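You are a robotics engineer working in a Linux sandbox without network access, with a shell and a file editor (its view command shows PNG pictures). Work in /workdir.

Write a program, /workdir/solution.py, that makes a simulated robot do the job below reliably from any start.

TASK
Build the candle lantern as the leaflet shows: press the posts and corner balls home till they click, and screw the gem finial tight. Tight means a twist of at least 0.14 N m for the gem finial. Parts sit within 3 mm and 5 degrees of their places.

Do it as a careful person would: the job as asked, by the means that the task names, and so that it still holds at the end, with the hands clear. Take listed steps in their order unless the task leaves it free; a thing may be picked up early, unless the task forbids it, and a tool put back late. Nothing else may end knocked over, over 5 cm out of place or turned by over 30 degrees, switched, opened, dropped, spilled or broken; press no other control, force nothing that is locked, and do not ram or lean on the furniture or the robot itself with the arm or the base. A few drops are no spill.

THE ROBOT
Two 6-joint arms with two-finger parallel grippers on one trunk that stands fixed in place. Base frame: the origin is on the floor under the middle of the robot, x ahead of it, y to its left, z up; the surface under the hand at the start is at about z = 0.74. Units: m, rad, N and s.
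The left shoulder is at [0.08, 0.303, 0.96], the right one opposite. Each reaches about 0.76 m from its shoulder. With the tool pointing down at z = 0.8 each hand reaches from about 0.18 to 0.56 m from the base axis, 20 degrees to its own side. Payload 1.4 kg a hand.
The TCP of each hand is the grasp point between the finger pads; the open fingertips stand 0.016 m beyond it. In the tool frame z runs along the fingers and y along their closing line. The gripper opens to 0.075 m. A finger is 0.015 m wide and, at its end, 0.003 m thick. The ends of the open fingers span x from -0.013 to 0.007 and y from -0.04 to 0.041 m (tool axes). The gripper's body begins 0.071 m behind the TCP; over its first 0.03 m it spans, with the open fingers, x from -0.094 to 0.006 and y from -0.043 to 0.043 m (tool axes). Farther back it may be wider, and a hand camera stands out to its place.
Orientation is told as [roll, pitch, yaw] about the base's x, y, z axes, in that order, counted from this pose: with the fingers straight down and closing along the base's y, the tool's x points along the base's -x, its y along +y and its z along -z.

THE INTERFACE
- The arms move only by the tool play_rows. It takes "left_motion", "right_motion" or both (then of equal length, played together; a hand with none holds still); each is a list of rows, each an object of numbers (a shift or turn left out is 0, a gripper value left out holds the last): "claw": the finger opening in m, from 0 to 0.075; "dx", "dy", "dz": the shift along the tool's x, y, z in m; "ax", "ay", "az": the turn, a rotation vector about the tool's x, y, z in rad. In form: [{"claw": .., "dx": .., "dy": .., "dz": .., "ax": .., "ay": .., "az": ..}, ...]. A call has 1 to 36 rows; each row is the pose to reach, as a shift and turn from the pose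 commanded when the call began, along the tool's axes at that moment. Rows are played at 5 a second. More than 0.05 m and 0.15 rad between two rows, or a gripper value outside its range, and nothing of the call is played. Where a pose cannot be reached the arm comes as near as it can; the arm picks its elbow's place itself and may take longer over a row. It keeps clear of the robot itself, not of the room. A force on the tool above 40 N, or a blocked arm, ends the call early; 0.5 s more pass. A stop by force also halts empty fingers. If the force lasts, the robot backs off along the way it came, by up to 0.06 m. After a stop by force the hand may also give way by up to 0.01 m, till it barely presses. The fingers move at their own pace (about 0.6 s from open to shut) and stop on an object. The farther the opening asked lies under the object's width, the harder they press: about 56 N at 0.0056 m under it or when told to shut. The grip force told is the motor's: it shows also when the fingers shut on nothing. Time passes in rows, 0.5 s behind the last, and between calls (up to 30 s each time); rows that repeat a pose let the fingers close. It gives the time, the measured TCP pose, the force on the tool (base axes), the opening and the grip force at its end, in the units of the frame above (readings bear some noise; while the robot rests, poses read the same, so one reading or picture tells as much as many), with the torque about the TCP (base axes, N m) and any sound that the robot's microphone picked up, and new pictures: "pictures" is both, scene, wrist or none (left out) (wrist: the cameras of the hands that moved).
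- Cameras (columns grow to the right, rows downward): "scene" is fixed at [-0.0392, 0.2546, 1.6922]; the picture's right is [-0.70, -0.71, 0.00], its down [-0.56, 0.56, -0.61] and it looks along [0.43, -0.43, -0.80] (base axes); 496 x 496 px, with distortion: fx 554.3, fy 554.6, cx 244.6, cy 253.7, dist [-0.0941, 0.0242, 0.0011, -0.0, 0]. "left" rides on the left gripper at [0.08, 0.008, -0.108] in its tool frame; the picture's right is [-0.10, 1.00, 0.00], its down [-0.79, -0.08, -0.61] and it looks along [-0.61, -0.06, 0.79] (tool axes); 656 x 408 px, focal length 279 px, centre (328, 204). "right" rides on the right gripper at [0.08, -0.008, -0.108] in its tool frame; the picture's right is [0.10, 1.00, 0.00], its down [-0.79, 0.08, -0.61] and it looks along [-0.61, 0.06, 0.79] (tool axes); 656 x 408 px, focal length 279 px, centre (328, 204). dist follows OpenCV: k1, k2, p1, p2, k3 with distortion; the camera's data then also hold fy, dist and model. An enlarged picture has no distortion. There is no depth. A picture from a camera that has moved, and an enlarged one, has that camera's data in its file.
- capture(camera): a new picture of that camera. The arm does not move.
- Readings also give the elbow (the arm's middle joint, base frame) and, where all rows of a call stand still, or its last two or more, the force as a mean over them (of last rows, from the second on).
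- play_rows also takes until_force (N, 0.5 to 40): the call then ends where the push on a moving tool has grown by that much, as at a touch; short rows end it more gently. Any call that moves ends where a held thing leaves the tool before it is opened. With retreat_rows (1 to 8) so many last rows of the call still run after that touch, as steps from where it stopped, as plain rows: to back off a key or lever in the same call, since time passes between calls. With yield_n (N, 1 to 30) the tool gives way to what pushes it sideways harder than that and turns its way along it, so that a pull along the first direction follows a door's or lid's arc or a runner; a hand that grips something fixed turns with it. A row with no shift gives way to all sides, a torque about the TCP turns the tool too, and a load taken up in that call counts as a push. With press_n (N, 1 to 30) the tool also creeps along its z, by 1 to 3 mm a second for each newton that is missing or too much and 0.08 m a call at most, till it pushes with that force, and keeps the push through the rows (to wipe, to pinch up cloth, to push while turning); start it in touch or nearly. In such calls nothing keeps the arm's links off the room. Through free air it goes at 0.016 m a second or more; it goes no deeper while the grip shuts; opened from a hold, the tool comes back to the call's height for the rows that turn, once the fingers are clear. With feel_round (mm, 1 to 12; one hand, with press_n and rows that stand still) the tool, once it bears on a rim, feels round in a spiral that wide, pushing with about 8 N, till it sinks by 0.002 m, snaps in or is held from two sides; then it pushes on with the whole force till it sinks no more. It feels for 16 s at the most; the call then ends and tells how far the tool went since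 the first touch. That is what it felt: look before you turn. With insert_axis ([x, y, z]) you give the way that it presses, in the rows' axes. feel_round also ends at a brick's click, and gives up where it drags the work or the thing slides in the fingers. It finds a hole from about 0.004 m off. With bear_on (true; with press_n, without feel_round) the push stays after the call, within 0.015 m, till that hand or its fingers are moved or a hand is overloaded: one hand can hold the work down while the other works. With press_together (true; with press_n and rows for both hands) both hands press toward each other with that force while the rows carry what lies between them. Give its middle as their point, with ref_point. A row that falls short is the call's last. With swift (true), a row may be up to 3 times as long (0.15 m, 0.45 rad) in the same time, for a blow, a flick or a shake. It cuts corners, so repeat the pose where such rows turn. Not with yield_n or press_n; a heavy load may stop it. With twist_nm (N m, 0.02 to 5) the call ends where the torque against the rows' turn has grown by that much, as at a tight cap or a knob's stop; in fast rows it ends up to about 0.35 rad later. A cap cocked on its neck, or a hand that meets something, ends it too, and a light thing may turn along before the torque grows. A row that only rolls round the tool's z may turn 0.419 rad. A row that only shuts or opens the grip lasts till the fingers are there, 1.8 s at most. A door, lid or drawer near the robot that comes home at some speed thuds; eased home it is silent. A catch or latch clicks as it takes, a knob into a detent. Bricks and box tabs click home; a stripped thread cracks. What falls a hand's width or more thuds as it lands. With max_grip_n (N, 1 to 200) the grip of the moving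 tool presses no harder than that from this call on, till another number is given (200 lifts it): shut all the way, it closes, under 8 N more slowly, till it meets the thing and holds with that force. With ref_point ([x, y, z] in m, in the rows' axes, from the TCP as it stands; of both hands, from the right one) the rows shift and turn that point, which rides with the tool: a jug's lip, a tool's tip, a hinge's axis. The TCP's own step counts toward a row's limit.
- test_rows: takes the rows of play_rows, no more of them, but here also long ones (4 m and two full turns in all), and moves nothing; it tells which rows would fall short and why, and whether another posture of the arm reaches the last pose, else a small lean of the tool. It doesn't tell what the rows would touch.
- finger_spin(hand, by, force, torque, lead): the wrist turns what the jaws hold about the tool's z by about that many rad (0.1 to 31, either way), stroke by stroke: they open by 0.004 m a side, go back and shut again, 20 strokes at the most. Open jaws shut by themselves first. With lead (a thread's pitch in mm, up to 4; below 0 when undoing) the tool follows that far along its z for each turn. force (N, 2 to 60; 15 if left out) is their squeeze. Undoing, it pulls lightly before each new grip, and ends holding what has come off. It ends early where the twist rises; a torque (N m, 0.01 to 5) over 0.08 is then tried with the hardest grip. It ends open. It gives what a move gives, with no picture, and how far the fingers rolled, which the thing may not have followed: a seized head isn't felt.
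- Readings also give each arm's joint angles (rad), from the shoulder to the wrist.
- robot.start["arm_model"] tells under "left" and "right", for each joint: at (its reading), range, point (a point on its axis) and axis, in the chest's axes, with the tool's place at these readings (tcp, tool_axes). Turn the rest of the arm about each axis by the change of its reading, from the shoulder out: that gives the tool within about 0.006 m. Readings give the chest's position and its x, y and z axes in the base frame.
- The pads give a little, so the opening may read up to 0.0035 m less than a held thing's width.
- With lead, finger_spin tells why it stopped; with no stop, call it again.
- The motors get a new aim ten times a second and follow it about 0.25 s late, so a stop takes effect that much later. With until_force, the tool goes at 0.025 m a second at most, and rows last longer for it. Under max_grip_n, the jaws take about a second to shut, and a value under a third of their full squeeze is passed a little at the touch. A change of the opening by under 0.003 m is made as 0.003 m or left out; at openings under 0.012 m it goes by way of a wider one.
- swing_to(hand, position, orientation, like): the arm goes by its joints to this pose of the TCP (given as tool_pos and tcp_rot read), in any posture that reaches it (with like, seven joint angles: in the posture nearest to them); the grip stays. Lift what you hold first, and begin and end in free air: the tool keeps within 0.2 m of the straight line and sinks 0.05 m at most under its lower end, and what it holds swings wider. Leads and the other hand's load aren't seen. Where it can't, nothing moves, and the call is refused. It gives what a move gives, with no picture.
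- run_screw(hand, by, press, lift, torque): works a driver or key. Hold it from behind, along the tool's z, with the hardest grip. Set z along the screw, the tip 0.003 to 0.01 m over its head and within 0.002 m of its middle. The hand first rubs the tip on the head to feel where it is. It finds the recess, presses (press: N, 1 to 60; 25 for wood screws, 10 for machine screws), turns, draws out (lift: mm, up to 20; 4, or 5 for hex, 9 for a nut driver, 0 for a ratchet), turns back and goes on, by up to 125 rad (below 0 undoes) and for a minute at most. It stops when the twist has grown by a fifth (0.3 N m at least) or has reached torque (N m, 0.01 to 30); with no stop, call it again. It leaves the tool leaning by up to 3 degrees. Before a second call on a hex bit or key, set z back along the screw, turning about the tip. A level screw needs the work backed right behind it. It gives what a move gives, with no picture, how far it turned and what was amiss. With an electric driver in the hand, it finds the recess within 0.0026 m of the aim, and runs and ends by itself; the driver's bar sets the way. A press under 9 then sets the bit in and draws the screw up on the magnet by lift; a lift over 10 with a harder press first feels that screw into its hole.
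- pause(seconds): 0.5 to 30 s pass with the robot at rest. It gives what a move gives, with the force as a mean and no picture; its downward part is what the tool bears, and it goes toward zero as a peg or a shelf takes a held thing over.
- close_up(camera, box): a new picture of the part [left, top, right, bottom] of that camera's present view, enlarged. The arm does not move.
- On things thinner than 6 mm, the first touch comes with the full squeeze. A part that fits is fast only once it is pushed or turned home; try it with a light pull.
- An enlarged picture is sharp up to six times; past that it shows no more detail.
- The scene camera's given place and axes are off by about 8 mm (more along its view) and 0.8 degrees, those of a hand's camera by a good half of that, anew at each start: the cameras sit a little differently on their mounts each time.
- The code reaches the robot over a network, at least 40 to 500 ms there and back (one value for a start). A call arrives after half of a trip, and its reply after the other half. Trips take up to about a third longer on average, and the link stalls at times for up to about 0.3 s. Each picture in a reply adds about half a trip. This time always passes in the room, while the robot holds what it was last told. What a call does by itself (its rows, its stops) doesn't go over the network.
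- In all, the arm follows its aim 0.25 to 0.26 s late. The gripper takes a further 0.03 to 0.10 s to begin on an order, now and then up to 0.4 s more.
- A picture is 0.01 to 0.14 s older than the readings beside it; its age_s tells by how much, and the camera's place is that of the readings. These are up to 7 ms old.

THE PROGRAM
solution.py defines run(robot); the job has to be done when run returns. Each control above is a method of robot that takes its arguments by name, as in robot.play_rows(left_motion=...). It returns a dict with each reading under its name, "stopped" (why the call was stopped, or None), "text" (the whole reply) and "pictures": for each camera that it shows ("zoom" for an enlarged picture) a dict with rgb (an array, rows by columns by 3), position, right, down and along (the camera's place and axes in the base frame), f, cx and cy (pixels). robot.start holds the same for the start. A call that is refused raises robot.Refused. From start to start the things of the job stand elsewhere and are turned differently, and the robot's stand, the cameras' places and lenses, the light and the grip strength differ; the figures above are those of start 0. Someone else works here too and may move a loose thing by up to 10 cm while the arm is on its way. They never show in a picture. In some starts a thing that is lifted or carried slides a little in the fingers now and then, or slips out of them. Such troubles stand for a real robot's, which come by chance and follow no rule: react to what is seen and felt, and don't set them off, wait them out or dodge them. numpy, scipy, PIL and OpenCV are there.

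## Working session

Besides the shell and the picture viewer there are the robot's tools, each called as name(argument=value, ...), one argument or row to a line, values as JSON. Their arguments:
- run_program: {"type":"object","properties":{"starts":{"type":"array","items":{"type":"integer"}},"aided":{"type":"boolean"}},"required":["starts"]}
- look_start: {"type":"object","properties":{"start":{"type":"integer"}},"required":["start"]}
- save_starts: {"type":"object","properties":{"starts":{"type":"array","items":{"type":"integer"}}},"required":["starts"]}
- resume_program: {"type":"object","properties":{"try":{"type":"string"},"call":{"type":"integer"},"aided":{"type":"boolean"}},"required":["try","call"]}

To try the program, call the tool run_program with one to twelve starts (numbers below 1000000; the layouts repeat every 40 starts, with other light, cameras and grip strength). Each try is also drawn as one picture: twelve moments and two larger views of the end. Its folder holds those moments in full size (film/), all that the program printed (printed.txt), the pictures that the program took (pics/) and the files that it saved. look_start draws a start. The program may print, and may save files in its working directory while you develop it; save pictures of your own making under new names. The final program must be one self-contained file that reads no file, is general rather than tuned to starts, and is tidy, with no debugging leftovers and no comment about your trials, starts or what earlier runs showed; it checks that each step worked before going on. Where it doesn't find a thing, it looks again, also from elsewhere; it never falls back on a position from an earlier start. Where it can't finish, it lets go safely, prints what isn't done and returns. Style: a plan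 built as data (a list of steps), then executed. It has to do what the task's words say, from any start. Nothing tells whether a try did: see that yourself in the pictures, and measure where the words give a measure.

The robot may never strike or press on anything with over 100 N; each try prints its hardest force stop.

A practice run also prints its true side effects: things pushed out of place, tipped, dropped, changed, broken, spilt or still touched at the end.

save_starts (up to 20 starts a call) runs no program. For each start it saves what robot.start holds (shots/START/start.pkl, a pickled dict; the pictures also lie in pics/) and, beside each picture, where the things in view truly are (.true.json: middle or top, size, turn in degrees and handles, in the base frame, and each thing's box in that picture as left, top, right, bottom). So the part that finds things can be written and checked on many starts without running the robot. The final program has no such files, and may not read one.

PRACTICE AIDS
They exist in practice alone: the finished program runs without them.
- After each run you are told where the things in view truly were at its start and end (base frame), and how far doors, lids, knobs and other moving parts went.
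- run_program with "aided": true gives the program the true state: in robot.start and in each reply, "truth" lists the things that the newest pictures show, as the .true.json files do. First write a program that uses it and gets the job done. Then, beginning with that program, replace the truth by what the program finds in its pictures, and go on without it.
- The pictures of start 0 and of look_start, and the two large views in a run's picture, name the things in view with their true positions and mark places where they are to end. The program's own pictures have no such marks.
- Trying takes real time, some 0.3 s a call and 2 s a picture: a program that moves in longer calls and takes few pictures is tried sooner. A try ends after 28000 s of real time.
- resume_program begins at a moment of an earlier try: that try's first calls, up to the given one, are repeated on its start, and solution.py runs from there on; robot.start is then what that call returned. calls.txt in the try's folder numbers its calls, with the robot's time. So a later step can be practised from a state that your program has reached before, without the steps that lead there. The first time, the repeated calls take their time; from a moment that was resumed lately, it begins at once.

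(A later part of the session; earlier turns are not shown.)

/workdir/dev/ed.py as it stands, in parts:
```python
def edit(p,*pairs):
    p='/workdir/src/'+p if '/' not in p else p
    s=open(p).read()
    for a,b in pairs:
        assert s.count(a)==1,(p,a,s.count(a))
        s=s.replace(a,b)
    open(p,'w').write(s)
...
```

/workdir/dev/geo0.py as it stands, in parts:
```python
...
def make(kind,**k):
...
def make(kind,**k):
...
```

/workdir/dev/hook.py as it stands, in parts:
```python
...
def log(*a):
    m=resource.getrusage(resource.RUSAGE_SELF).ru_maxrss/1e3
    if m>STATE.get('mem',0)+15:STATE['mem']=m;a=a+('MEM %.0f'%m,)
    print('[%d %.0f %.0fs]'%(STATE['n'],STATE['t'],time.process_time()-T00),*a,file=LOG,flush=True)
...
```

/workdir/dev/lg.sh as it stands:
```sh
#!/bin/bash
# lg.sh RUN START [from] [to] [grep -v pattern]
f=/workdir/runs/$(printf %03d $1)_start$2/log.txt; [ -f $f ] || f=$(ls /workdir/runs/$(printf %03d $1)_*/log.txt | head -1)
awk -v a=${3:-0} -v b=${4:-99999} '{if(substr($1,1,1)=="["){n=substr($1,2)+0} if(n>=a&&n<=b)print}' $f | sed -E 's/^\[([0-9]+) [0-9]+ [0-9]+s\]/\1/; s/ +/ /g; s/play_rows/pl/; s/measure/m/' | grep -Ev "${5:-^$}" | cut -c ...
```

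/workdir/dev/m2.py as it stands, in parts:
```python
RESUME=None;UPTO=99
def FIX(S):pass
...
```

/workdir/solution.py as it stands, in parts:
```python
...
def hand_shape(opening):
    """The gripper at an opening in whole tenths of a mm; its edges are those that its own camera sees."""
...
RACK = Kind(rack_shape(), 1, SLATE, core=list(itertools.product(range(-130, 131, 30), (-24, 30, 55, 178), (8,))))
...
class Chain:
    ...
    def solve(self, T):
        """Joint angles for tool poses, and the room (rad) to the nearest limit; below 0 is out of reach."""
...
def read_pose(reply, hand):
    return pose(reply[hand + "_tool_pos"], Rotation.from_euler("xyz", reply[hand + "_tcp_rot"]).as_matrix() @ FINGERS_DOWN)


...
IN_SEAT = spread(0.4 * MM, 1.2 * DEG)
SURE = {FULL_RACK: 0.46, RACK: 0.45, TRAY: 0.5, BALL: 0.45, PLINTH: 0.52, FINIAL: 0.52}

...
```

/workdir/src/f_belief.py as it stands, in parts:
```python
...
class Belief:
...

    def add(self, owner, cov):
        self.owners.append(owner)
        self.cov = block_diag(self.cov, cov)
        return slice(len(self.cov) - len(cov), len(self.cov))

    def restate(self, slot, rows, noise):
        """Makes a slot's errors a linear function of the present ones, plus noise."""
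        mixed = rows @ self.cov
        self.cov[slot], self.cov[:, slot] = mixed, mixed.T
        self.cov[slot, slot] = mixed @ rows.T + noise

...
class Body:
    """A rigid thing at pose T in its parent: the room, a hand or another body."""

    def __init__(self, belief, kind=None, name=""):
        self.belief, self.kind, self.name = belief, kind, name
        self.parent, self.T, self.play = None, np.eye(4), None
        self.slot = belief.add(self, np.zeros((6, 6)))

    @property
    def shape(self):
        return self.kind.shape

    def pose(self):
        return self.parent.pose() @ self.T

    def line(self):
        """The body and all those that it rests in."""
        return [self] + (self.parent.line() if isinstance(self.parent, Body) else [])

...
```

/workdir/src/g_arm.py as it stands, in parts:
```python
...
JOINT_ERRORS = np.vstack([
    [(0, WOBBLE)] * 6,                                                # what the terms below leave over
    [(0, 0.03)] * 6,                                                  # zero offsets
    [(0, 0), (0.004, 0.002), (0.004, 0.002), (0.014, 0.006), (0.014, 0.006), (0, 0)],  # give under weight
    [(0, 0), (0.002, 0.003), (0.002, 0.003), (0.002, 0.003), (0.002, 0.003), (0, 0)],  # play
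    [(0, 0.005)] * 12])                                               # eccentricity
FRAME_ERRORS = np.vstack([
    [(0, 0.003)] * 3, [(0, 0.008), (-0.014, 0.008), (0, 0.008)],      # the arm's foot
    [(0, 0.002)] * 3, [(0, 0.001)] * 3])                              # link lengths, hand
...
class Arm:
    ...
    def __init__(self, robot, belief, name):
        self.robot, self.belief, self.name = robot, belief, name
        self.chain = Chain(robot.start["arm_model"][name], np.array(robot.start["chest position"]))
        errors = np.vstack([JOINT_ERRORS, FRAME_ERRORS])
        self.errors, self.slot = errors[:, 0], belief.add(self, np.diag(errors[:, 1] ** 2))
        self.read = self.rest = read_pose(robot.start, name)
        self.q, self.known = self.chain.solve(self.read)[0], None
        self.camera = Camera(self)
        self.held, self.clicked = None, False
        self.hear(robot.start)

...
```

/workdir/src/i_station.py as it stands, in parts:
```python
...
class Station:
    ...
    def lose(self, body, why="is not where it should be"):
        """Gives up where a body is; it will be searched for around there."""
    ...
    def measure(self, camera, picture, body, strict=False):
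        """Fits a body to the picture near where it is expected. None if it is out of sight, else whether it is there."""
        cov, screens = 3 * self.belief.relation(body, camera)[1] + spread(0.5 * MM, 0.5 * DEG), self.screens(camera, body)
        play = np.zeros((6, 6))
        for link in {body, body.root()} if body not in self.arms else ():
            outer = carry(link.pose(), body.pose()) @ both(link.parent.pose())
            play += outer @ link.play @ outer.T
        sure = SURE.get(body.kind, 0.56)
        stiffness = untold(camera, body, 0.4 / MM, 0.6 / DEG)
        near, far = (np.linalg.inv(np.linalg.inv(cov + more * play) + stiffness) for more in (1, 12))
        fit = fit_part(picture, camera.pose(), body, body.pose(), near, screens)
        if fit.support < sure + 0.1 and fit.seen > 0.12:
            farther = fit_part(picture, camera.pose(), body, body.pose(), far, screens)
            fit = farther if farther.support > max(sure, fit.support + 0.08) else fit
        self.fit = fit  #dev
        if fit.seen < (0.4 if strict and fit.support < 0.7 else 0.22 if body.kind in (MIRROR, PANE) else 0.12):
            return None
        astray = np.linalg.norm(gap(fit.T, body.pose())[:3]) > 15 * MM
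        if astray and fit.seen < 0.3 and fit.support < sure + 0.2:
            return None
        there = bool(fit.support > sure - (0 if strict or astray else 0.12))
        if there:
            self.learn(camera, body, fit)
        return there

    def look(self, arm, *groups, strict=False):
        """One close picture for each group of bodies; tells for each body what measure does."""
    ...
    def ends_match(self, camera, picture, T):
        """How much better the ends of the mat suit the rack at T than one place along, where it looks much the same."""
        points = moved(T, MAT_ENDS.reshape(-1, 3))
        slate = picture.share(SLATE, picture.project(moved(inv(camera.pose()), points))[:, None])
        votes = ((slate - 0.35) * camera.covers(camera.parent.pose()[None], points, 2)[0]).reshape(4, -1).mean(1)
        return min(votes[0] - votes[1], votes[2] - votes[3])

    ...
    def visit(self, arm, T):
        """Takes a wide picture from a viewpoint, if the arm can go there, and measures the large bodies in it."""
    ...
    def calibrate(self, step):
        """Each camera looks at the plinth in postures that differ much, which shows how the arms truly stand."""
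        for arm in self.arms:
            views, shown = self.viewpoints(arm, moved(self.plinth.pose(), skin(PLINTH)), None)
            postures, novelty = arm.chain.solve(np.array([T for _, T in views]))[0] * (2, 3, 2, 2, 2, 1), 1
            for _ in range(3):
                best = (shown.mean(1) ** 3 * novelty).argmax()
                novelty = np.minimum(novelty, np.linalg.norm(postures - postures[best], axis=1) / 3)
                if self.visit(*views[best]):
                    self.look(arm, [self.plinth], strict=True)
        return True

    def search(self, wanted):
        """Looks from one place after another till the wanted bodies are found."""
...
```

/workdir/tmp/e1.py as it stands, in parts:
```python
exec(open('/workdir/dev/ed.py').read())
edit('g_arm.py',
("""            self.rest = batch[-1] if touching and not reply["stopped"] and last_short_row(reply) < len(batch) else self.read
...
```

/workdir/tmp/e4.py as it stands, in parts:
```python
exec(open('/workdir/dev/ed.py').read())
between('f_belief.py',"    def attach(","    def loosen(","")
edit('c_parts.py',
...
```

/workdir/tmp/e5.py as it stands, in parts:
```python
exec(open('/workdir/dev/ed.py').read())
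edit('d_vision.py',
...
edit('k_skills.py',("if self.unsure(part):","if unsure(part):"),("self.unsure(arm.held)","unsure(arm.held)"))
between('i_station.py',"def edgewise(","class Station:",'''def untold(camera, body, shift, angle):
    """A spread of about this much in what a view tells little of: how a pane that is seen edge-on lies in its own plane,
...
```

View /workdir/tmp/a.png

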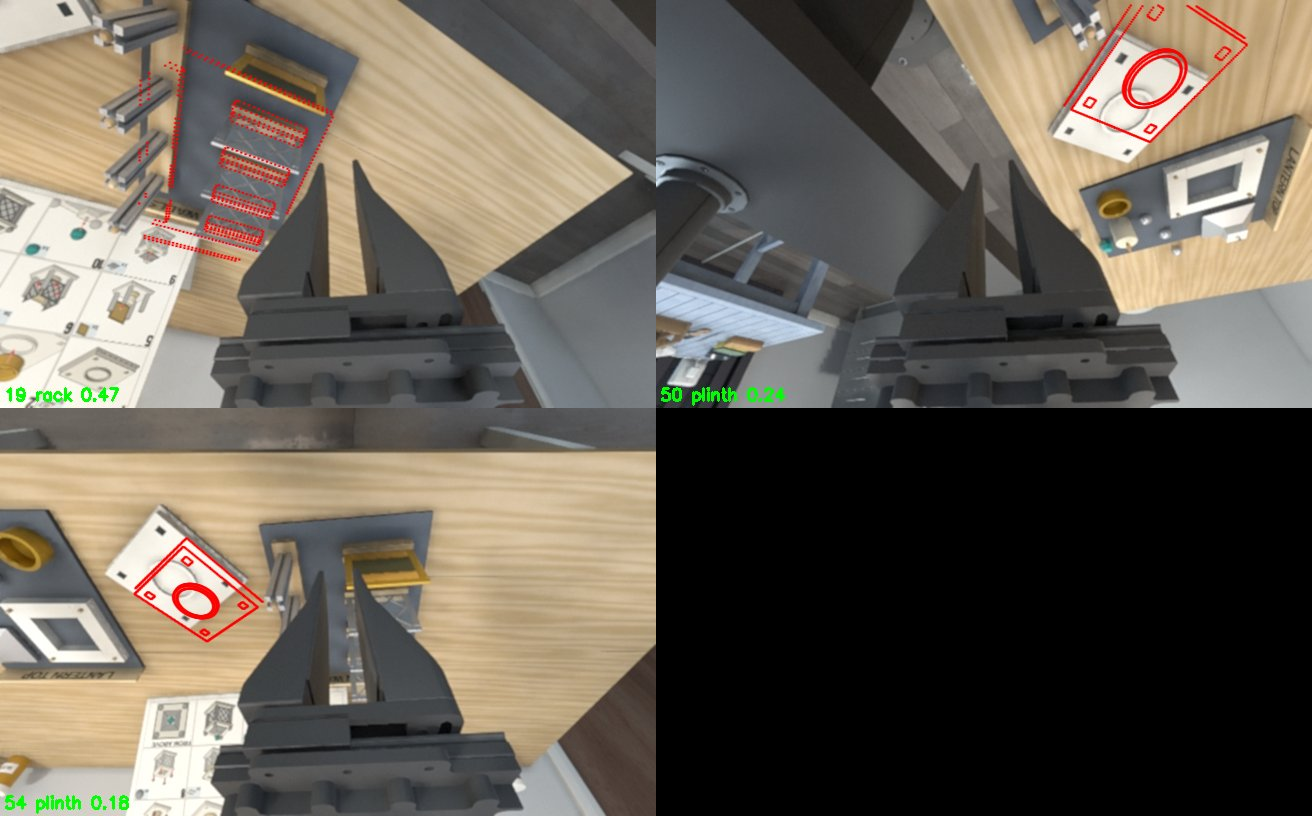

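```bash
cd /workdir && cat > tmp/t7.py <<'E'
import glob,re
for d in sorted(glob.glob('runs/03[2-8]_start*')):
    try: L=open(d+'/log.txt').read().split('\n')
    except: continue
    out={'l':'','r':''};ast=[]
    for l in L:
        if 'CHECKPOINT plinth within' in l: break
        m=re.search(r'measure (\w) plinth\s+(\w+) sup ([\d.]+).*z([\d.]+)',l)
        if m and float(m[4])>1.05: out[m[1]]+=m[2][0]+m[3][1:]+' '
        m=re.search(r'measure (\w) (rack|tray)\s+True sup ([\d.]+) seen ([\d.]+).*moved \[([^\]]*)\]',l)
        if m:
            v=[float(x) for x in m[5].split()]
            n=(v[0]**2+v[1]**2+v[2]**2)**.5
            if n>15: ast.append('%s %s %s/%s %.0f'%(m[1],m[2],m[3],m[4],n))
    print(d[5:],out['r'],'|',out['l'],'|',ast)
E
python tmp/t7.py; sed -n 1,200p src/c_parts.py | grep -n -i "rack\|MAT_ENDS\|echo"
```

```text
032_start20 T.68 T.73 T.72  | T.62 T.73 T.72  | ['r rack 0.61/0.79 32']
032_start21 T.74 T.74 T.76  | T.74 T.69 T.74  | ['r rack 0.76/0.61 32']
032_start22 T.74 T.72 T.75  | T.72 T.72 T.72  | []
032_start23 T.70 T.74 T.71  | T.73 T.71 T.77  | ['r rack 0.47/0.79 32', 'l tray 0.67/0.52 16', 'r tray 0.73/0.52 16']
032_start24 T.65 T.71 T.68  | T.71 T.73 T.62  | ['l rack 0.52/0.68 31']
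032_start25 T.71 T.65 T.69  | T.73 T.66 T.66  | []
032_start26 T.77 T.70 T.73  | T.74 T.74 T.72  | ['r tray 0.85/0.50 25']
032_start27 T.74 T.65 T.75  | T.70 T.72 T.73  | []
032_start28 T.74 T.63 T.59  | T.70 T.74 T.74  | []
032_start29 T.71 T.74 T.72  | T.73 T.74 T.70  | ['r tray 0.73/0.71 18']
034_start25 T.70 T.66 T.70  | T.74 T.67 T.68  | []
034_start28 T.74 T.62 T.60  | T.70 T.74 T.73  | []
034_start41 T.70 T.60 T.72  | T.72 T.64 T.72  | []
034_start42 T.73 T.69 T.75  | T.70 T.69 T.72  | []
034_start43  |  | []
034_start44 T.70 T.72 T.77  | T.72 T.75 T.74  | ['r tray 0.66/0.55 25']
034_start46 T.72 T.74 T.71  | T.75 T.74 T.60  | []
034_start49 T.75 T.74 T.68  | T.72 T.74 T.73  | ['r rack 0.67/0.77 36', 'l tray 0.62/0.78 31', 'l tray 0.67/0.56 18', 'r tray 0.74/0.62 20']
034_start5 T.70 T.71 T.74  | T.73 T.72 T.73  | []
034_start50 T.70 T.72 T.65  | T.69 T.68 T.77  | ['l rack 0.57/0.72 39', 'l tray 0.70/0.55 18', 'l tray 0.63/0.44 20', 'l tray 0.71/0.59 17', 'r tray 0.77/0.22 25']
034_start54 T.75 T.70 T.71  | T.72 T.69 T.73  | []
034_start55 T.68 T.71 T.67  | T.72 T.72 T.73  | []
035_start49  |  | []
036_start43 T.70 T.71 T.72  | T.59 T.71 T.62  | ['r tray 0.74/0.38 24']
036_start47 T.74 T.72 T.74  | T.68 T.69 T.73  | []
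036_start48 T.74 T.71 T.61  | T.71 T.74 T.64  | []
036_start51 T.76 T.75 T.74  | T.72 T.71 T.74  | ['l tray 0.68/0.74 29']
036_start52 T.70 T.74 T.71  | T.73 T.66 T.72  | []
036_start53 T.74 T.68 T.71  | T.73 T.71 T.72  | ['l tray 0.81/0.38 19']
036_start56 T.72 T.69 T.70  | T.74 T.70 T.73  | []
036_start57 T.67 T.70 T.71  | T.72 T.69 T.71  | []
036_start58 T.74 T.71 T.73  | T.76 T.70 T.74  | ['l rack 0.48/0.70 26']
036_start68 T.74 T.61 T.75  | T.68 T.75 T.71  | []
037_start40 T.72 T.75 T.74  | T.64 T.74 T.73  | []
037_start45 T.65 T.74 T.71  | T.74 T.73 T.73  | ['r rack 0.68/0.72 37']
037_start48 T.74 T.72 T.58  | T.69 T.72 T.60  | []
037_start52 T.70 T.73 T.71  | T.73 T.66 T.72  | []
037_start58 T.74 T.71 T.73  | T.76 T.71 T.73  | ['l rack 0.50/0.70 26']
037_start59 T.69 T.62 T.64  | T.70 T.72 T.74  | []
037_start60 T.73 T.74 T.72  | T.74 T.66 T.74  | []
037_start61 T.72 T.72 T.74  | T.70 T.73 T.74  | []
037_start62 T.72 T.75 T.75  | T.74 T.72 T.73  | []
037_start63 T.71 T.68 T.71  | T.74 T.70 T.76  | ['l rack 0.47/0.69 26']
038_start48 T.73 T.71 T.61  | T.69 T.73 T.58  | []
038_start58 T.74 T.71 T.73  | T.76 T.70 T.75  | ['l rack 0.48/0.71 27']
038_start64 T.72 T.71 T.71  | T.70 T.60 T.72  | ['l rack 0.47/0.68 29']
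038_start65 T.70 T.61 T.69  | T.72 T.61 T.70  | []
038_start66 T.73 T.72 T.73  | T.74 T.75 T.71  | ['r tray 0.84/0.49 29', 'l tray 0.69/0.56 19']
038_start67 T.72 T.71 T.70  | T.75 T.73 T.68  | ['l tray 0.70/0.70 20', 'r tray 0.83/0.47 25']
038_start69 T.76 T.72 T.69  | T.73 T.73 T.69  | ['l tray 0.68/0.58 16', 'r tray 0.73/0.22 23']
038_start80 T.65 T.73 T.72  | T.60 T.73 T.71  | []
038_start81 T.59 T.73 T.72  | F.04 F.05 F.15  | ['l rack 0.47/0.71 49', 'l tray 0.60/0.47 16']
038_start82 T.72 T.67 T.73  | T.70 T.72 T.70  | []
11:RACK_PITCH = 68
12:RACK_PLACES = (np.arange(4) - 1.5) * RACK_PITCH
85:def rack_shape():
89:    for x, side in itertools.product(RACK_PLACES, (1, -1)):
140:    drop: how far above its place it may be let go. echoes: the shifts at which it looks partly like itself. slants:
144:                 twists=(0,), core=None, drop=0, echoes=(), slants=(0,)):
147:        self.echoes = [pose(side * shift * MM) for shift in echoes for side in (1, -1)]
188:             echoes=(27 * X, 27 * Y))
193:POST_HOLES = [pose((x * MM, 0, 20 * MM)) for x in RACK_PLACES]
194:PANE_SLOTS = [pose((x * MM, 120 * MM, MAT), QUARTERS[1]) for x in RACK_PLACES]
196:RACK = Kind(rack_shape(), 1, SLATE, core=list(itertools.product(range(-130, 131, 30), (-24, 30, 55, 178), (8,))))
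197:FULL_RACK = Kind(functools.reduce(lambda shape, hole: shape.add(POST.shape, hole), POST_HOLES, rack_shape()), 1, SLATE,
198:                 core=RACK.core / MM)
199:# Stretches along the open lanes of the rack's mat: inside its near end, past its far end, inside that, and before the near end.
200:MAT_ENDS = np.array([list(itertools.product(x + np.arange(-18, 19, 9), (-23, 28, 40, 52, 64, 178), (4,)))
```

```bash
cd /workdir && cat dev/m2.py && cat > tmp/e6.py <<'E'
exec(open('/workdir/dev/ed.py').read())
edit('g_arm.py',
('''        errors = np.vstack([JOINT_ERRORS, FRAME_ERRORS])
        self.errors, self.slot = errors[:, 0], belief.add(self, np.diag(errors[:, 1] ** 2))
        self.read = self.rest = read_pose(robot.start, name)
        self.q, self.known = self.chain.solve(self.read)[0], None
''','''        self.slot = belief.add(self, len(JOINT_ERRORS) + len(FRAME_ERRORS))
        self.forget()
        self.read = self.rest = read_pose(robot.start, name)
        self.q = self.chain.solve(self.read)[0]
'''),
('''    @property
    def shape(self):
        return hand_shape(''','''    def forget(self):
        """Starts afresh from what holds for all arms of this make."""
        (self.errors, deviations), self.known = np.vstack([JOINT_ERRORS, FRAME_ERRORS]).T, None
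        self.belief.restate(self.slot, 0 * self.belief.cov[self.slot], np.diag(deviations ** 2))

    @property
    def shape(self):
        return hand_shape('''))
edit('f_belief.py',
('''    def add(self, owner, cov):
        self.owners.append(owner)
        self.cov = block_diag(self.cov, cov)
        return slice(len(self.cov) - len(cov), len(self.cov))
''','''    def add(self, owner, size):
        self.owners.append(owner)
        self.cov = np.pad(self.cov, (0, size))
        return slice(len(self.cov) - size, len(self.cov))
'''),
('belief.add(self, np.zeros((6, 6)))','belief.add(self, 6)'))
edit('i_station.py',
('''        if astray and fit.seen < 0.3 and fit.support < sure + 0.2:
            return None
''','''        if astray and (self.ends_match(camera, picture, fit.T) < 0.1 if body.kind is RACK
                       else fit.seen < 0.3 and fit.support < sure + 0.2):
            return None
'''),
('''        """Each camera looks at the plinth in postures that differ much, which shows how the arms truly stand."""
''','''        """Each camera looks at the plinth in postures that differ much, which shows how the arms truly stand. If one
        misses it, either the plinth has been moved or that arm has been misjudged."""
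'''),
('''                if self.visit(*views[best]):
                    self.look(arm, [self.plinth], strict=True)
''','''                if self.visit(*views[best]) and self.look(arm, [self.plinth], strict=True)[self.plinth] is False:
                    arm.forget()
                    self.lose(self.plinth)
'''))
E
python tmp/e6.py; grep -n "belief.add\|\.add(self" src/*.py
sed 's#^RESUME=None;UPTO=99#RESUME=None;UPTO=1#' dev/m2.py > dev/m4.py; dev/build.sh m4; sed -i 's/self.ends_match(camera, picture, fit.T) < 0.1 if body.kind is RACK/False if body.kind is RACK/' solution.py; grep -n "False if body.kind is RACK" solution.py
```

```text
RESUME=None;UPTO=99
def FIX(S):pass
def run(robot):
    spy=Spy(robot);S=None;troubles=[]
    global log
    log0=log
    def log(*a):
        log0(*a)
        if a[0]=='TROUBLE':troubles.append('%d %s'%(STATE['n'],str(a[3])[:48].replace('the ','')))
    try:
        if RESUME:
            S=restore(spy,RESUME if isinstance(RESUME,str) else RESUME(robot));FIX(S)
        else:
            S=Builder(spy);S.done=0
        STATE['S']=S
        while S.done<min(UPTO,len(PLAN)):
            step=PLAN[S.done];checkpoint(S,step.name)
            carry_out(S,step);S.done+=1
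        checkpoint(S,'end')
    except Trouble as e:print('STOP',step.name,e)
    except Cap:print('CAP',step.name)
    except Exception:log(traceback.format_exc());print(traceback.format_exc()[-500:])
    STATE['cap']=STATE['n']+200
    try:report(S);withdraw(S)
    except (Exception,Cap):log(traceback.format_exc());print(traceback.format_exc()[-300:])
    print('calls',STATE['n'],'done',S.done,'; '.join(troubles)[:400])
src/f_belief.py:63:        self.slot = belief.add(self, 6)
src/g_arm.py:74:        self.slot = belief.add(self, len(JOINT_ERRORS) + len(FRAME_ERRORS))
src/g_arm.py:140:        return hull.add(self.held.shape, self.held.T) if self.held else hull, T, limbs
2669 solution.py
1562:        if astray and (False if body.kind is RACK
```

run_program(
  starts=[81],
)

```text
start 81: the program ran to its end; ended at 122 s after 68 calls; force stops 0; side effects: none; picture: runs/039_start81/film.png
truly, at the start (base frame, m): lantern plinth middle [0.4, -0.217, 0.753], turned -141.0 degrees; mirror pane middle [0.356, 0.061, 0.797], turned -85.0 degrees; lattice pane middle [0.424, 0.067, 0.797], turned -85.0 degrees; lattice pane middle [0.492, 0.072, 0.797], turned -85.0 degrees; lattice pane middle [0.56, 0.077, 0.797], turned -85.0 degrees; candle cup middle [0.353, -0.395, 0.76], turned -90.0 degrees; battery candle middle [0.353, -0.475, 0.781], turned -90.0 degrees; top frame middle [0.503, -0.425, 0.759], turned -90.0 degrees; lantern roof middle [0.533, -0.562, 0.774], turned -90.0 degrees; grooved post middle [0.367, -0.058, 0.808], turned -85.0 degrees; grooved post middle [0.435, -0.053, 0.808], turned -85.0 degrees; grooved post middle [0.503, -0.048, 0.808], turned -85.0 degrees; grooved post middle [0.571, -0.042, 0.808], turned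 -85.0 degrees; gem finial middle [0.315, -0.529, 0.76], turned -54.0 degrees; corner ball middle [0.268, -0.476, 0.75], turned 72.0 degrees; corner ball middle [0.448, -0.645, 0.75], turned -109.0 degrees
truly, at the end (base frame, m): lantern plinth middle [0.4, -0.217, 0.753], turned -141.0 degrees; mirror pane middle [0.356, 0.061, 0.797], turned -85.0 degrees; lattice pane middle [0.424, 0.067, 0.797], turned -85.0 degrees; lattice pane middle [0.492, 0.072, 0.797], turned -85.0 degrees; lattice pane middle [0.56, 0.077, 0.797], turned -85.0 degrees; candle cup middle [0.353, -0.395, 0.76], turned -90.0 degrees; battery candle middle [0.353, -0.475, 0.781], turned -90.0 degrees; top frame middle [0.503, -0.425, 0.759], turned -90.0 degrees; lantern roof middle [0.533, -0.562, 0.774], turned -90.0 degrees; grooved post middle [0.367, -0.058, 0.808], turned -85.0 degrees; grooved post middle [0.435, -0.053, 0.808], turned -85.0 degrees; grooved post middle [0.503, -0.048, 0.808], turned -85.0 degrees; grooved post middle [0.571, -0.042, 0.808], turned -85.0 degrees; gem finial middle [0.315, -0.529, 0.76], turned -54.0 degrees; corner ball middle [0.268, -0.476, 0.75], turned 72.0 degrees; corner ball middle [0.448, -0.645, 0.75], turned -109.0 degrees
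calls 68 done 1
```

```bash
cd /workdir && W=150 dev/lg.sh 39 81 15 99 ' pl |examine|FRONT'; tail -30 runs/039_start81/log.txt | cut -c1-150
```

```text
19 m l plinth None sup 0.61 seen 0.16 surp -1 moved [ 0. 0. 0. -0. -0. -0.] z1.0
19 m l rack False sup 0.44 seen 0.71 surp -1 moved [ 0. 0. 0. -0. 0. 0.] z1.0
19 m l tray None sup 0.00 seen 0.00 surp -1 moved [ 0. 0. -0. 0. -0. 0.] z1.0
25 m r plinth True sup 0.61 seen 0.65 surp 2 moved [ 5.1 -1.8 -0.5 -0.2 -0.2 -0. ] z1.0
25 m r rack True sup 0.52 seen 0.87 surp 6 moved [-1.8 0.7 0.9 0.1 0.4 0.2] z1.0
25 m r tray True sup 0.86 seen 0.50 surp 11 moved [-2.3 -1. 3.4 -0.3 0. -0.2] z1.0
29 CUTS 0.6479651903959164 [np.float64(0.7987279739371529), np.float64(0.686976733942259)]
29 CUTS 0.6545614794431385 [np.float64(0.7987311619237583), np.float64(0.6849132640979647)]
33 m r plinth None sup 0.65 seen 0.40 surp -1 moved [ 0. 0. -0. -0. 0. 0.] z1.0
33 m r rack True sup 0.66 seen 0.56 surp 3 moved [-1.8 -3.2 -2.1 -0.2 0.5 -0.2] z1.0
33 m r tray None sup 0.60 seen 0.32 surp -1 moved [ 0. 0. -0. -0. 0. 0.] z1.0
37 m l plinth None sup 0.00 seen 0.00 surp -1 moved [-0. 0. -0. -0. 0. 0.] z1.0
37 m l rack None sup 0.50 seen 0.31 surp -1 moved [-0. 0. 0. -0. 0. -0.] z1.0
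37 m l tray None sup 0.00 seen 0.00 surp -1 moved [ 0. 0. 0. 0. -0. 0.] z1.0
41 m r plinth True sup 0.63 seen 0.57 surp 1 moved [-0.1 1.3 -1.8 0. 0.1 0.1] z1.0
41 m r rack None sup 0.62 seen 0.05 surp -1 moved [-0. -0. -0. 0. -0. 0.] z1.0
41 m r tray True sup 0.79 seen 0.68 surp 6 moved [ 0.1 -5.4 1.7 -0. -0.3 0. ] z1.0
45 m r plinth True sup 0.66 seen 0.83 surp 1 moved [-0.2 0.2 -1.2 -0. 0.2 0.1] z1.0
45 m r rack True sup 0.71 seen 0.39 surp 7 moved [-1.4 1. 1.4 0.2 0.1 0.3] z1.0
45 m r tray None sup 0.00 seen 0.00 surp -1 moved [-0. 0. 0. 0. 0. 0.] z1.0
46 m r plinth True sup 0.66 seen 0.83 surp 3 moved [ 0.1 -0.3 -0.4 -0.1 -0.1 -0.1] z2.2
49 m r plinth True sup 0.63 seen 0.83 surp 1 moved [ 1.1 -1.8 -0.3 -0.1 -0. -0.1] z1.0
49 m r rack None sup 0.57 seen 0.10 surp -1 moved [ 0. -0. -0. 0. -0. 0.] z1.0
49 m r tray True sup 0.75 seen 0.44 surp 9 moved [ 1.2 1.8 -0.6 0.1 -0. 0.1] z1.0
50 m r plinth True sup 0.68 seen 0.83 surp 1 moved [ 0.2 0.1 -0.3 0. -0.1 -0. ] z2.4
53 m r plinth True sup 0.61 seen 0.89 surp 2 moved [ 2.3 1.6 0.7 0.2 -0.2 -0.1] z1.0
53 m r rack True sup 0.70 seen 0.45 surp 2 moved [-0.2 -0. 1. 0.2 0.1 -0. ] z1.0
53 m r tray True sup 0.90 seen 0.15 surp 2 moved [-0.9 -0.3 0.7 -0. -0. -0.1] z1.0
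54 m r plinth True sup 0.68 seen 0.84 surp 1 moved [ 0.1 0.2 -0.6 0.1 -0. -0. ] z2.6
58 m l plinth True sup 0.64 seen 0.88 surp 5 moved [-20.3 -19.4 -6. -1.1 -0.3 -2.8] z1.0
58 m l rack None sup 0.90 seen 0.02 surp -1 moved [ 0. 0. 0. -0. 0. 0.] z1.0
58 m l tray True sup 0.83 seen 0.59 surp 9 moved [ 0.9 -0.1 -0.6 -0.3 0. 0.1] z1.0
59 m l plinth True sup 0.71 seen 0.88 surp 6 moved [ 0.5 -0.9 -0.1 0. -0. -0. ] z2.5
62 m l plinth True sup 0.64 seen 0.93 surp 8 moved [ 0.1 -1.7 12. -1.3 -0.4 0.5] z1.0
62 m l rack None sup 0.65 seen 0.15 surp -1 moved [ 0. 0. 0. 0. -0. -0.] z1.0
62 m l tray None sup 0.70 seen 0.14 surp -1 moved [-0. -0. -0. -0. 0. 0.] z1.0
63 m l plinth True sup 0.71 seen 0.93 surp 1 moved [-0.1 0.1 0.4 -0.1 0. 0. ] z3.2
66 m l plinth True sup 0.58 seen 0.93 surp 3 moved [-3.3 3.7 -3.2 0.6 0.2 -0.2] z1.0
66 m l rack True sup 0.71 seen 0.40 surp 4 moved [-0.6 0.9 1.7 0.1 0.1 -0.1] z1.0
66 m l tray True sup 0.66 seen 0.73 surp 5 moved [-0.8 0.5 -0.5 -0. 0. -0.1] z1.0
67 m l plinth True sup 0.73 seen 0.93 surp 1 moved [ 0.1 -0.3 0.1 -0. -0. 0. ] z3.1
67 CHECKPOINT end
67 plinth room [ 397.4 -213.4 752.7] yaw 40 tilt 0
67 rack room [463.9 33.4 757.6] yaw 5 tilt 0
67 frame room [ 506. -421.2 756.9] yaw 1 tilt 0
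67 roof room [ 538.4 -558.6 771.6] yaw 1 tilt 0
67 cup room [ 355.3 -393.8 757.6] yaw 0 tilt 0
67 candle room [ 355.5 -470.8 779.6] yaw 0 tilt 1
67 finial room [ 318.8 -528.4 755.3] yaw 15 tilt 0
67 ball 1 room [ 401.5 -475. 754.9] yaw -0 tilt 0
67 ball 2 room [ 453.7 -641.8 745.3] yaw 7 tilt 127
67 ball 3 room [ 270.5 -475.7 745.5] yaw 17 tilt 139
67 ball 4 room [ 433.6 -540.6 751.3] yaw -0 tilt 0
67 tray room [ 457.7 -471.4 755.9] yaw 1 tilt 0
67 post 1 rack [363.3 -55.8 808.6] yaw 5 tilt 0
67 post 2 rack [431. -49.5 808.6] yaw 5 tilt 0
67 post 3 rack [498.7 -43.3 808.5] yaw 5 tilt 0
67 post 4 rack [566.4 -37. 808.5] yaw 5 tilt 0
67 mirror rack [352.2 63.7 797.2] yaw 95 tilt 0
67 pane 1 rack [419.9 69.9 797.1] yaw 95 tilt 0
67 pane 2 rack [487.6 76.2 797.1] yaw 95 tilt 0
67 pane 3 rack [555.3 82.5 797. ] yaw 95 tilt 0
[62 112 30s]   measure l rack None sup 0.65 seen 0.15 surp -1 moved [ 0.  0.  0.  0. -0. -0.] z1.0
[62 112 30s]   measure l tray None sup 0.70 seen 0.14 surp -1 moved [-0. -0. -0. -0.  0.  0.] z1.0
[63 112 30s]   measure l plinth True sup 0.71 seen 0.93 surp 1 moved [-0.1  0.1  0.4 -0.1  0.   0. ] z3.2
[65 116 30s] play_rows l 10 [-12.87 -60.01 -24.65  -4.5  -32.84  44.07]  F[-4.  6. -5.] T[-0.12  0.06  0.05] w14.4 
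[66 116 30s]   measure l plinth True sup 0.58 seen 0.93 surp 3 moved [-3.3  3.7 -3.2  0.6  0.2 -0.2] z1.0
[66 116 30s]   measure l rack True sup 0.71 seen 0.40 surp 4 moved [-0.6  0.9  1.7  0.1  0.1 -0.1] z1.0
[66 116 31s]   measure l tray True sup 0.66 seen 0.73 surp 5 moved [-0.8  0.5 -0.5 -0.   0.  -0.1] z1.0
[67 116 31s]   measure l plinth True sup 0.73 seen 0.93 surp 1 moved [ 0.1 -0.3  0.1 -0.  -0.   0. ] z3.1
[67 116 31s] CHECKPOINT end
[67 116 31s]     plinth room [ 397.4 -213.4  752.7] yaw 40 tilt 0
[67 116 31s]     rack room [463.9  33.4 757.6] yaw 5 tilt 0
[67 116 31s]     frame room [ 506.  -421.2  756.9] yaw 1 tilt 0
[67 116 31s]     roof room [ 538.4 -558.6  771.6] yaw 1 tilt 0
[67 116 31s]     cup room [ 355.3 -393.8  757.6] yaw 0 tilt 0
[67 116 31s]     candle room [ 355.5 -470.8  779.6] yaw 0 tilt 1
[67 116 31s]     finial room [ 318.8 -528.4  755.3] yaw 15 tilt 0
[67 116 31s]     ball 1 room [ 401.5 -475.   754.9] yaw -0 tilt 0
[67 116 31s]     ball 2 room [ 453.7 -641.8  745.3] yaw 7 tilt 127
[67 116 31s]     ball 3 room [ 270.5 -475.7  745.5] yaw 17 tilt 139
[67 116 31s]     ball 4 room [ 433.6 -540.6  751.3] yaw -0 tilt 0
[67 116 31s]     tray room [ 457.7 -471.4  755.9] yaw 1 tilt 0
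[67 116 31s]     post 1 rack [363.3 -55.8 808.6] yaw 5 tilt 0
[67 116 31s]     post 2 rack [431.  -49.5 808.6] yaw 5 tilt 0
[67 116 31s]     post 3 rack [498.7 -43.3 808.5] yaw 5 tilt 0
[67 116 31s]     post 4 rack [566.4 -37.  808.5] yaw 5 tilt 0
[67 116 31s]     mirror rack [352.2  63.7 797.2] yaw 95 tilt 0
[67 116 31s]     pane 1 rack [419.9  69.9 797.1] yaw 95 tilt 0
[67 116 31s]     pane 2 rack [487.6  76.2 797.1] yaw 95 tilt 0
[67 116 31s]     pane 3 rack [555.3  82.5 797. ] yaw 95 tilt 0
[68 122 31s] play_rows l 21 [ 60.94 563.68 -51.68 -10.6    4.9  -52.01]  F[3. 3. 1.] T[-0.01  0.03  0.01] w14.4 
```

```bash
cd /workdir && sed -i 's/RACK: 0.45, TRAY/RACK: 0.42, TRAY/' solution.py && grep -n "^SURE" solution.py
```

```text
1400:SURE = {FULL_RACK: 0.46, RACK: 0.42, TRAY: 0.5, BALL: 0.45, PLINTH: 0.52, FINIAL: 0.52}
```

run_program(
  starts=[81],
)

```text
start 81: the program ran to its end; ended at 173 s after 96 calls; force stops 0; side effects: none; picture: runs/040_start81/film.png
truly, at the start (base frame, m): lantern plinth middle [0.4, -0.217, 0.753], turned -141.0 degrees; mirror pane middle [0.356, 0.061, 0.797], turned -85.0 degrees; lattice pane middle [0.424, 0.067, 0.797], turned -85.0 degrees; lattice pane middle [0.492, 0.072, 0.797], turned -85.0 degrees; lattice pane middle [0.56, 0.077, 0.797], turned -85.0 degrees; candle cup middle [0.353, -0.395, 0.76], turned -90.0 degrees; battery candle middle [0.353, -0.475, 0.781], turned -90.0 degrees; top frame middle [0.503, -0.425, 0.759], turned -90.0 degrees; lantern roof middle [0.533, -0.562, 0.774], turned -90.0 degrees; grooved post middle [0.367, -0.058, 0.808], turned -85.0 degrees; grooved post middle [0.435, -0.053, 0.808], turned -85.0 degrees; grooved post middle [0.503,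 -0.048, 0.808], turned -85.0 degrees; grooved post middle [0.571, -0.042, 0.808], turned -85.0 degrees; gem finial middle [0.315, -0.529, 0.76], turned -54.0 degrees; corner ball middle [0.268, -0.476, 0.75], turned 72.0 degrees; corner ball middle [0.448, -0.645, 0.75], turned -109.0 degrees
truly, at the end (base frame, m): lantern plinth middle [0.4, -0.217, 0.753], turned -141.0 degrees; mirror pane middle [0.356, 0.061, 0.797], turned -85.0 degrees; lattice pane middle [0.424, 0.067, 0.797], turned -85.0 degrees; lattice pane middle [0.492, 0.072, 0.797], turned -85.0 degrees; lattice pane middle [0.56, 0.077, 0.797], turned -85.0 degrees; candle cup middle [0.353, -0.395, 0.76], turned -90.0 degrees; battery candle middle [0.353, -0.475, 0.781], turned -90.0 degrees; top frame middle [0.503, -0.425, 0.759], turned -90.0 degrees; lantern roof middle [0.533, -0.562, 0.774], turned -90.0 degrees; grooved post middle [0.367, -0.058, 0.808], turned -85.0 degrees; grooved post middle [0.435, -0.053, 0.808], turned -85.0 degrees; grooved post middle [0.503, -0.048, 0.808], turned -85.0 degrees; grooved post middle [0.571, -0.042, 0.808], turned -85.0 degrees; gem finial middle [0.315, -0.529, 0.76], turned -54.0 degrees; corner ball middle [0.268, -0.476, 0.75], turned 72.0 degrees; corner ball middle [0.448, -0.645, 0.75], turned -109.0 degrees
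calls 96 done 1 65 plinth is not where it should be
```

```bash
cd /workdir && W=120 dev/lg.sh 40 81 15 199 ' pl |examine|FRONT|None|CUTS| post | pane '
```

```text
20 m l rack True sup 0.48 seen 0.70 surp 16 moved [43. -8.2 -0.7 -1.4 1. -2.4] z1.0
28 m r plinth True sup 0.62 seen 0.68 surp 6 moved [ 4.6 -7. 1.1 -0.5 -0.3 -0. ] z1.0
28 m r rack True sup 0.53 seen 0.88 surp 9 moved [-2.8 0.8 1.2 0.1 0.2 0.3] z1.0
28 m r tray True sup 0.79 seen 0.62 surp 10 moved [ 3.4 6.5 1.8 -0.2 -0. 0.7] z1.0
47 m r plinth True sup 0.66 seen 0.82 surp 2 moved [ 2.2 0.3 -0.9 0.1 -0.1 -0.1] z1.0
47 m r rack True sup 0.64 seen 0.57 surp 5 moved [-1.4 0.6 0.7 0.1 0.1 0.2] z1.0
47 m r tray True sup 0.73 seen 0.73 surp 5 moved [ 0.1 -0.7 2. -0.2 -0.1 -0. ] z1.0
51 m r plinth True sup 0.59 seen 0.88 surp 1 moved [ 2.8 -1.1 1. -0. -0.2 -0.1] z1.0
51 m r rack True sup 0.74 seen 0.50 surp 6 moved [-1.2 0.3 2.7 0.3 -0.2 0.2] z1.0
52 m r plinth True sup 0.67 seen 0.88 surp 2 moved [-0.1 0.1 -0.7 0.1 -0. -0.1] z2.5
55 m r plinth True sup 0.59 seen 0.84 surp 6 moved [ 0.6 -4.6 -0.2 -0.3 -0. -0.3] z1.0
55 m r tray True sup 0.72 seen 0.35 surp 8 moved [-0.2 -0.3 2.4 -0.1 -0.3 0. ] z1.0
56 m r plinth True sup 0.73 seen 0.84 surp 8 moved [ 0.3 0.6 -0.4 0.1 -0. 0.1] z2.6
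59 m r plinth True sup 0.67 seen 0.89 surp 4 moved [ 1.8 3.3 0.4 0.4 0.2 -0.3] z1.0
59 m r rack True sup 0.59 seen 0.52 surp 3 moved [-0.3 -0.7 0.5 0.1 0. -0.1] z1.0
59 m r tray True sup 0.67 seen 0.53 surp 6 moved [ 0.6 -1.5 1.4 -0.1 0. 0. ] z1.0
60 m r plinth True sup 0.72 seen 0.89 surp 1 moved [ 0.1 0.3 -0.3 0.1 0.1 -0. ] z2.7
64 m l plinth False sup 0.17 seen 0.85 surp -1 moved [ 0. -0. 0. 0. -0. 0.] z1.0
64 m l tray True sup 0.68 seen 0.49 surp 5 moved [-1.5 3.1 1.3 -0.3 0. -0.7] z1.0
65 m l plinth False sup 0.04 seen 0.81 surp -1 moved [ 0. -0. -0. -0. 0. -0.] z2.7
65 TROUBLE arms calibrated : the plinth is not where it should be
69 m r tray True sup 0.75 seen 0.62 surp 5 moved [-0.9 -1.1 1.6 -0. -0.1 0.1] z1.0
70 m r plinth True sup 0.70 seen 0.88 surp 4 moved [-0.2 0.8 -0.1 -0. 0. 0.1] z2.5
73 m r plinth True sup 0.67 seen 0.84 surp 1 moved [-0.8 -0.6 -0.6 -0. 0.2 -0.2] z1.0
74 m r plinth True sup 0.60 seen 0.84 surp 5 moved [-0.2 -0.4 0.2 -0.1 0.2 -0. ] z2.5
77 m r plinth True sup 0.59 seen 0.87 surp 1 moved [-0.4 -0.8 -0.8 -0.1 0.1 -0. ] z1.0
77 m r tray True sup 0.82 seen 0.36 surp 3 moved [-0.1 0.2 1.6 -0. -0.1 -0. ] z1.0
78 m r plinth True sup 0.71 seen 0.87 surp 1 moved [-0.1 -0.1 -0.6 -0. 0. 0. ] z2.4
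81 m r plinth True sup 0.55 seen 0.89 surp 1 moved [-0.1 1.5 -0.4 0.2 -0.1 0. ] z1.0
81 m r rack True sup 0.67 seen 0.52 surp 3 moved [-0.7 0.1 0.6 0.1 0. 0.2] z1.0
81 m r tray True sup 0.90 seen 0.17 surp 6 moved [-0.4 0.5 -1.4 0.1 0. -0.1] z1.0
82 m r plinth True sup 0.64 seen 0.89 surp 3 moved [ 0. -0.3 0. -0.1 -0.2 -0. ] z3.0
86 m l plinth True sup 0.58 seen 0.92 surp 20 moved [-34.8 9.8 -6.9 -0.4 0. 0.1] z1.0
86 m l rack True sup 0.60 seen 0.46 surp 11 moved [-11.8 5.1 1.3 -0.1 0.1 2.9] z1.0
86 m l tray True sup 0.64 seen 0.41 surp 10 moved [-14.5 6.1 -1.9 0.3 0.2 -0.7] z1.0
87 m l plinth True sup 0.71 seen 0.92 surp 5 moved [ 0.1 -0.5 -0.3 -0.3 -0.3 0.1] z2.4
90 m l plinth True sup 0.64 seen 0.89 surp 17 moved [-13.9 -15.3 1.9 -0.4 0.7 0.2] z1.0
90 m l rack True sup 0.74 seen 0.51 surp 7 moved [-6.6 -1.4 1.7 0.2 0.1 1.4] z1.0
90 m l tray True sup 0.87 seen 0.26 surp 10 moved [21.2 -0.5 0.1 -0. 0.1 1.8] z1.0
91 m l plinth True sup 0.71 seen 0.87 surp 4 moved [ 0.8 -0.4 -0.2 -0. 0.1 0.1] z3.4
94 m l plinth True sup 0.63 seen 0.88 surp 7 moved [ 1.3 -5.7 7.4 -0.7 -0.3 -0.3] z1.0
94 m l rack True sup 0.71 seen 0.31 surp 1 moved [ 0.1 0.4 0.6 0. 0. -0.1] z1.0
95 m l plinth True sup 0.71 seen 0.93 surp 11 moved [ 1.2 0.7 -0.6 -0. 0.1 0. ] z2.9
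95 CHECKPOINT end
95 plinth room [ 405.5 -230. 752.6] yaw 38 tilt 0
95 rack room [481.1 14.1 757.7] yaw 3 tilt 0
95 frame room [ 504.1 -439.6 760. ] yaw -2 tilt 0
95 roof room [ 529.9 -578.4 775.4] yaw -2 tilt 0
95 cup room [ 355.3 -404.2 760. ] yaw 0 tilt 0
95 candle room [ 351.1 -482.6 779.7] yaw 0 tilt 1
95 finial room [ 311.4 -537.7 757.3] yaw 12 tilt 0
95 ball 1 room [ 398.3 -487.3 757.6] yaw 0 tilt 1
95 ball 2 room [ 426.2 -561.3 757.5] yaw -0 tilt 0
95 ball 3 room [ 265.9 -482.6 747.4] yaw 30 tilt 139
95 ball 4 room [ 440.1 -658.4 747.7] yaw 8 tilt 127
95 tray room [ 455.1 -483.8 756. ] yaw -2 tilt 0
95 mirror rack [370.7 49. 797.3] yaw 93 tilt 0
```

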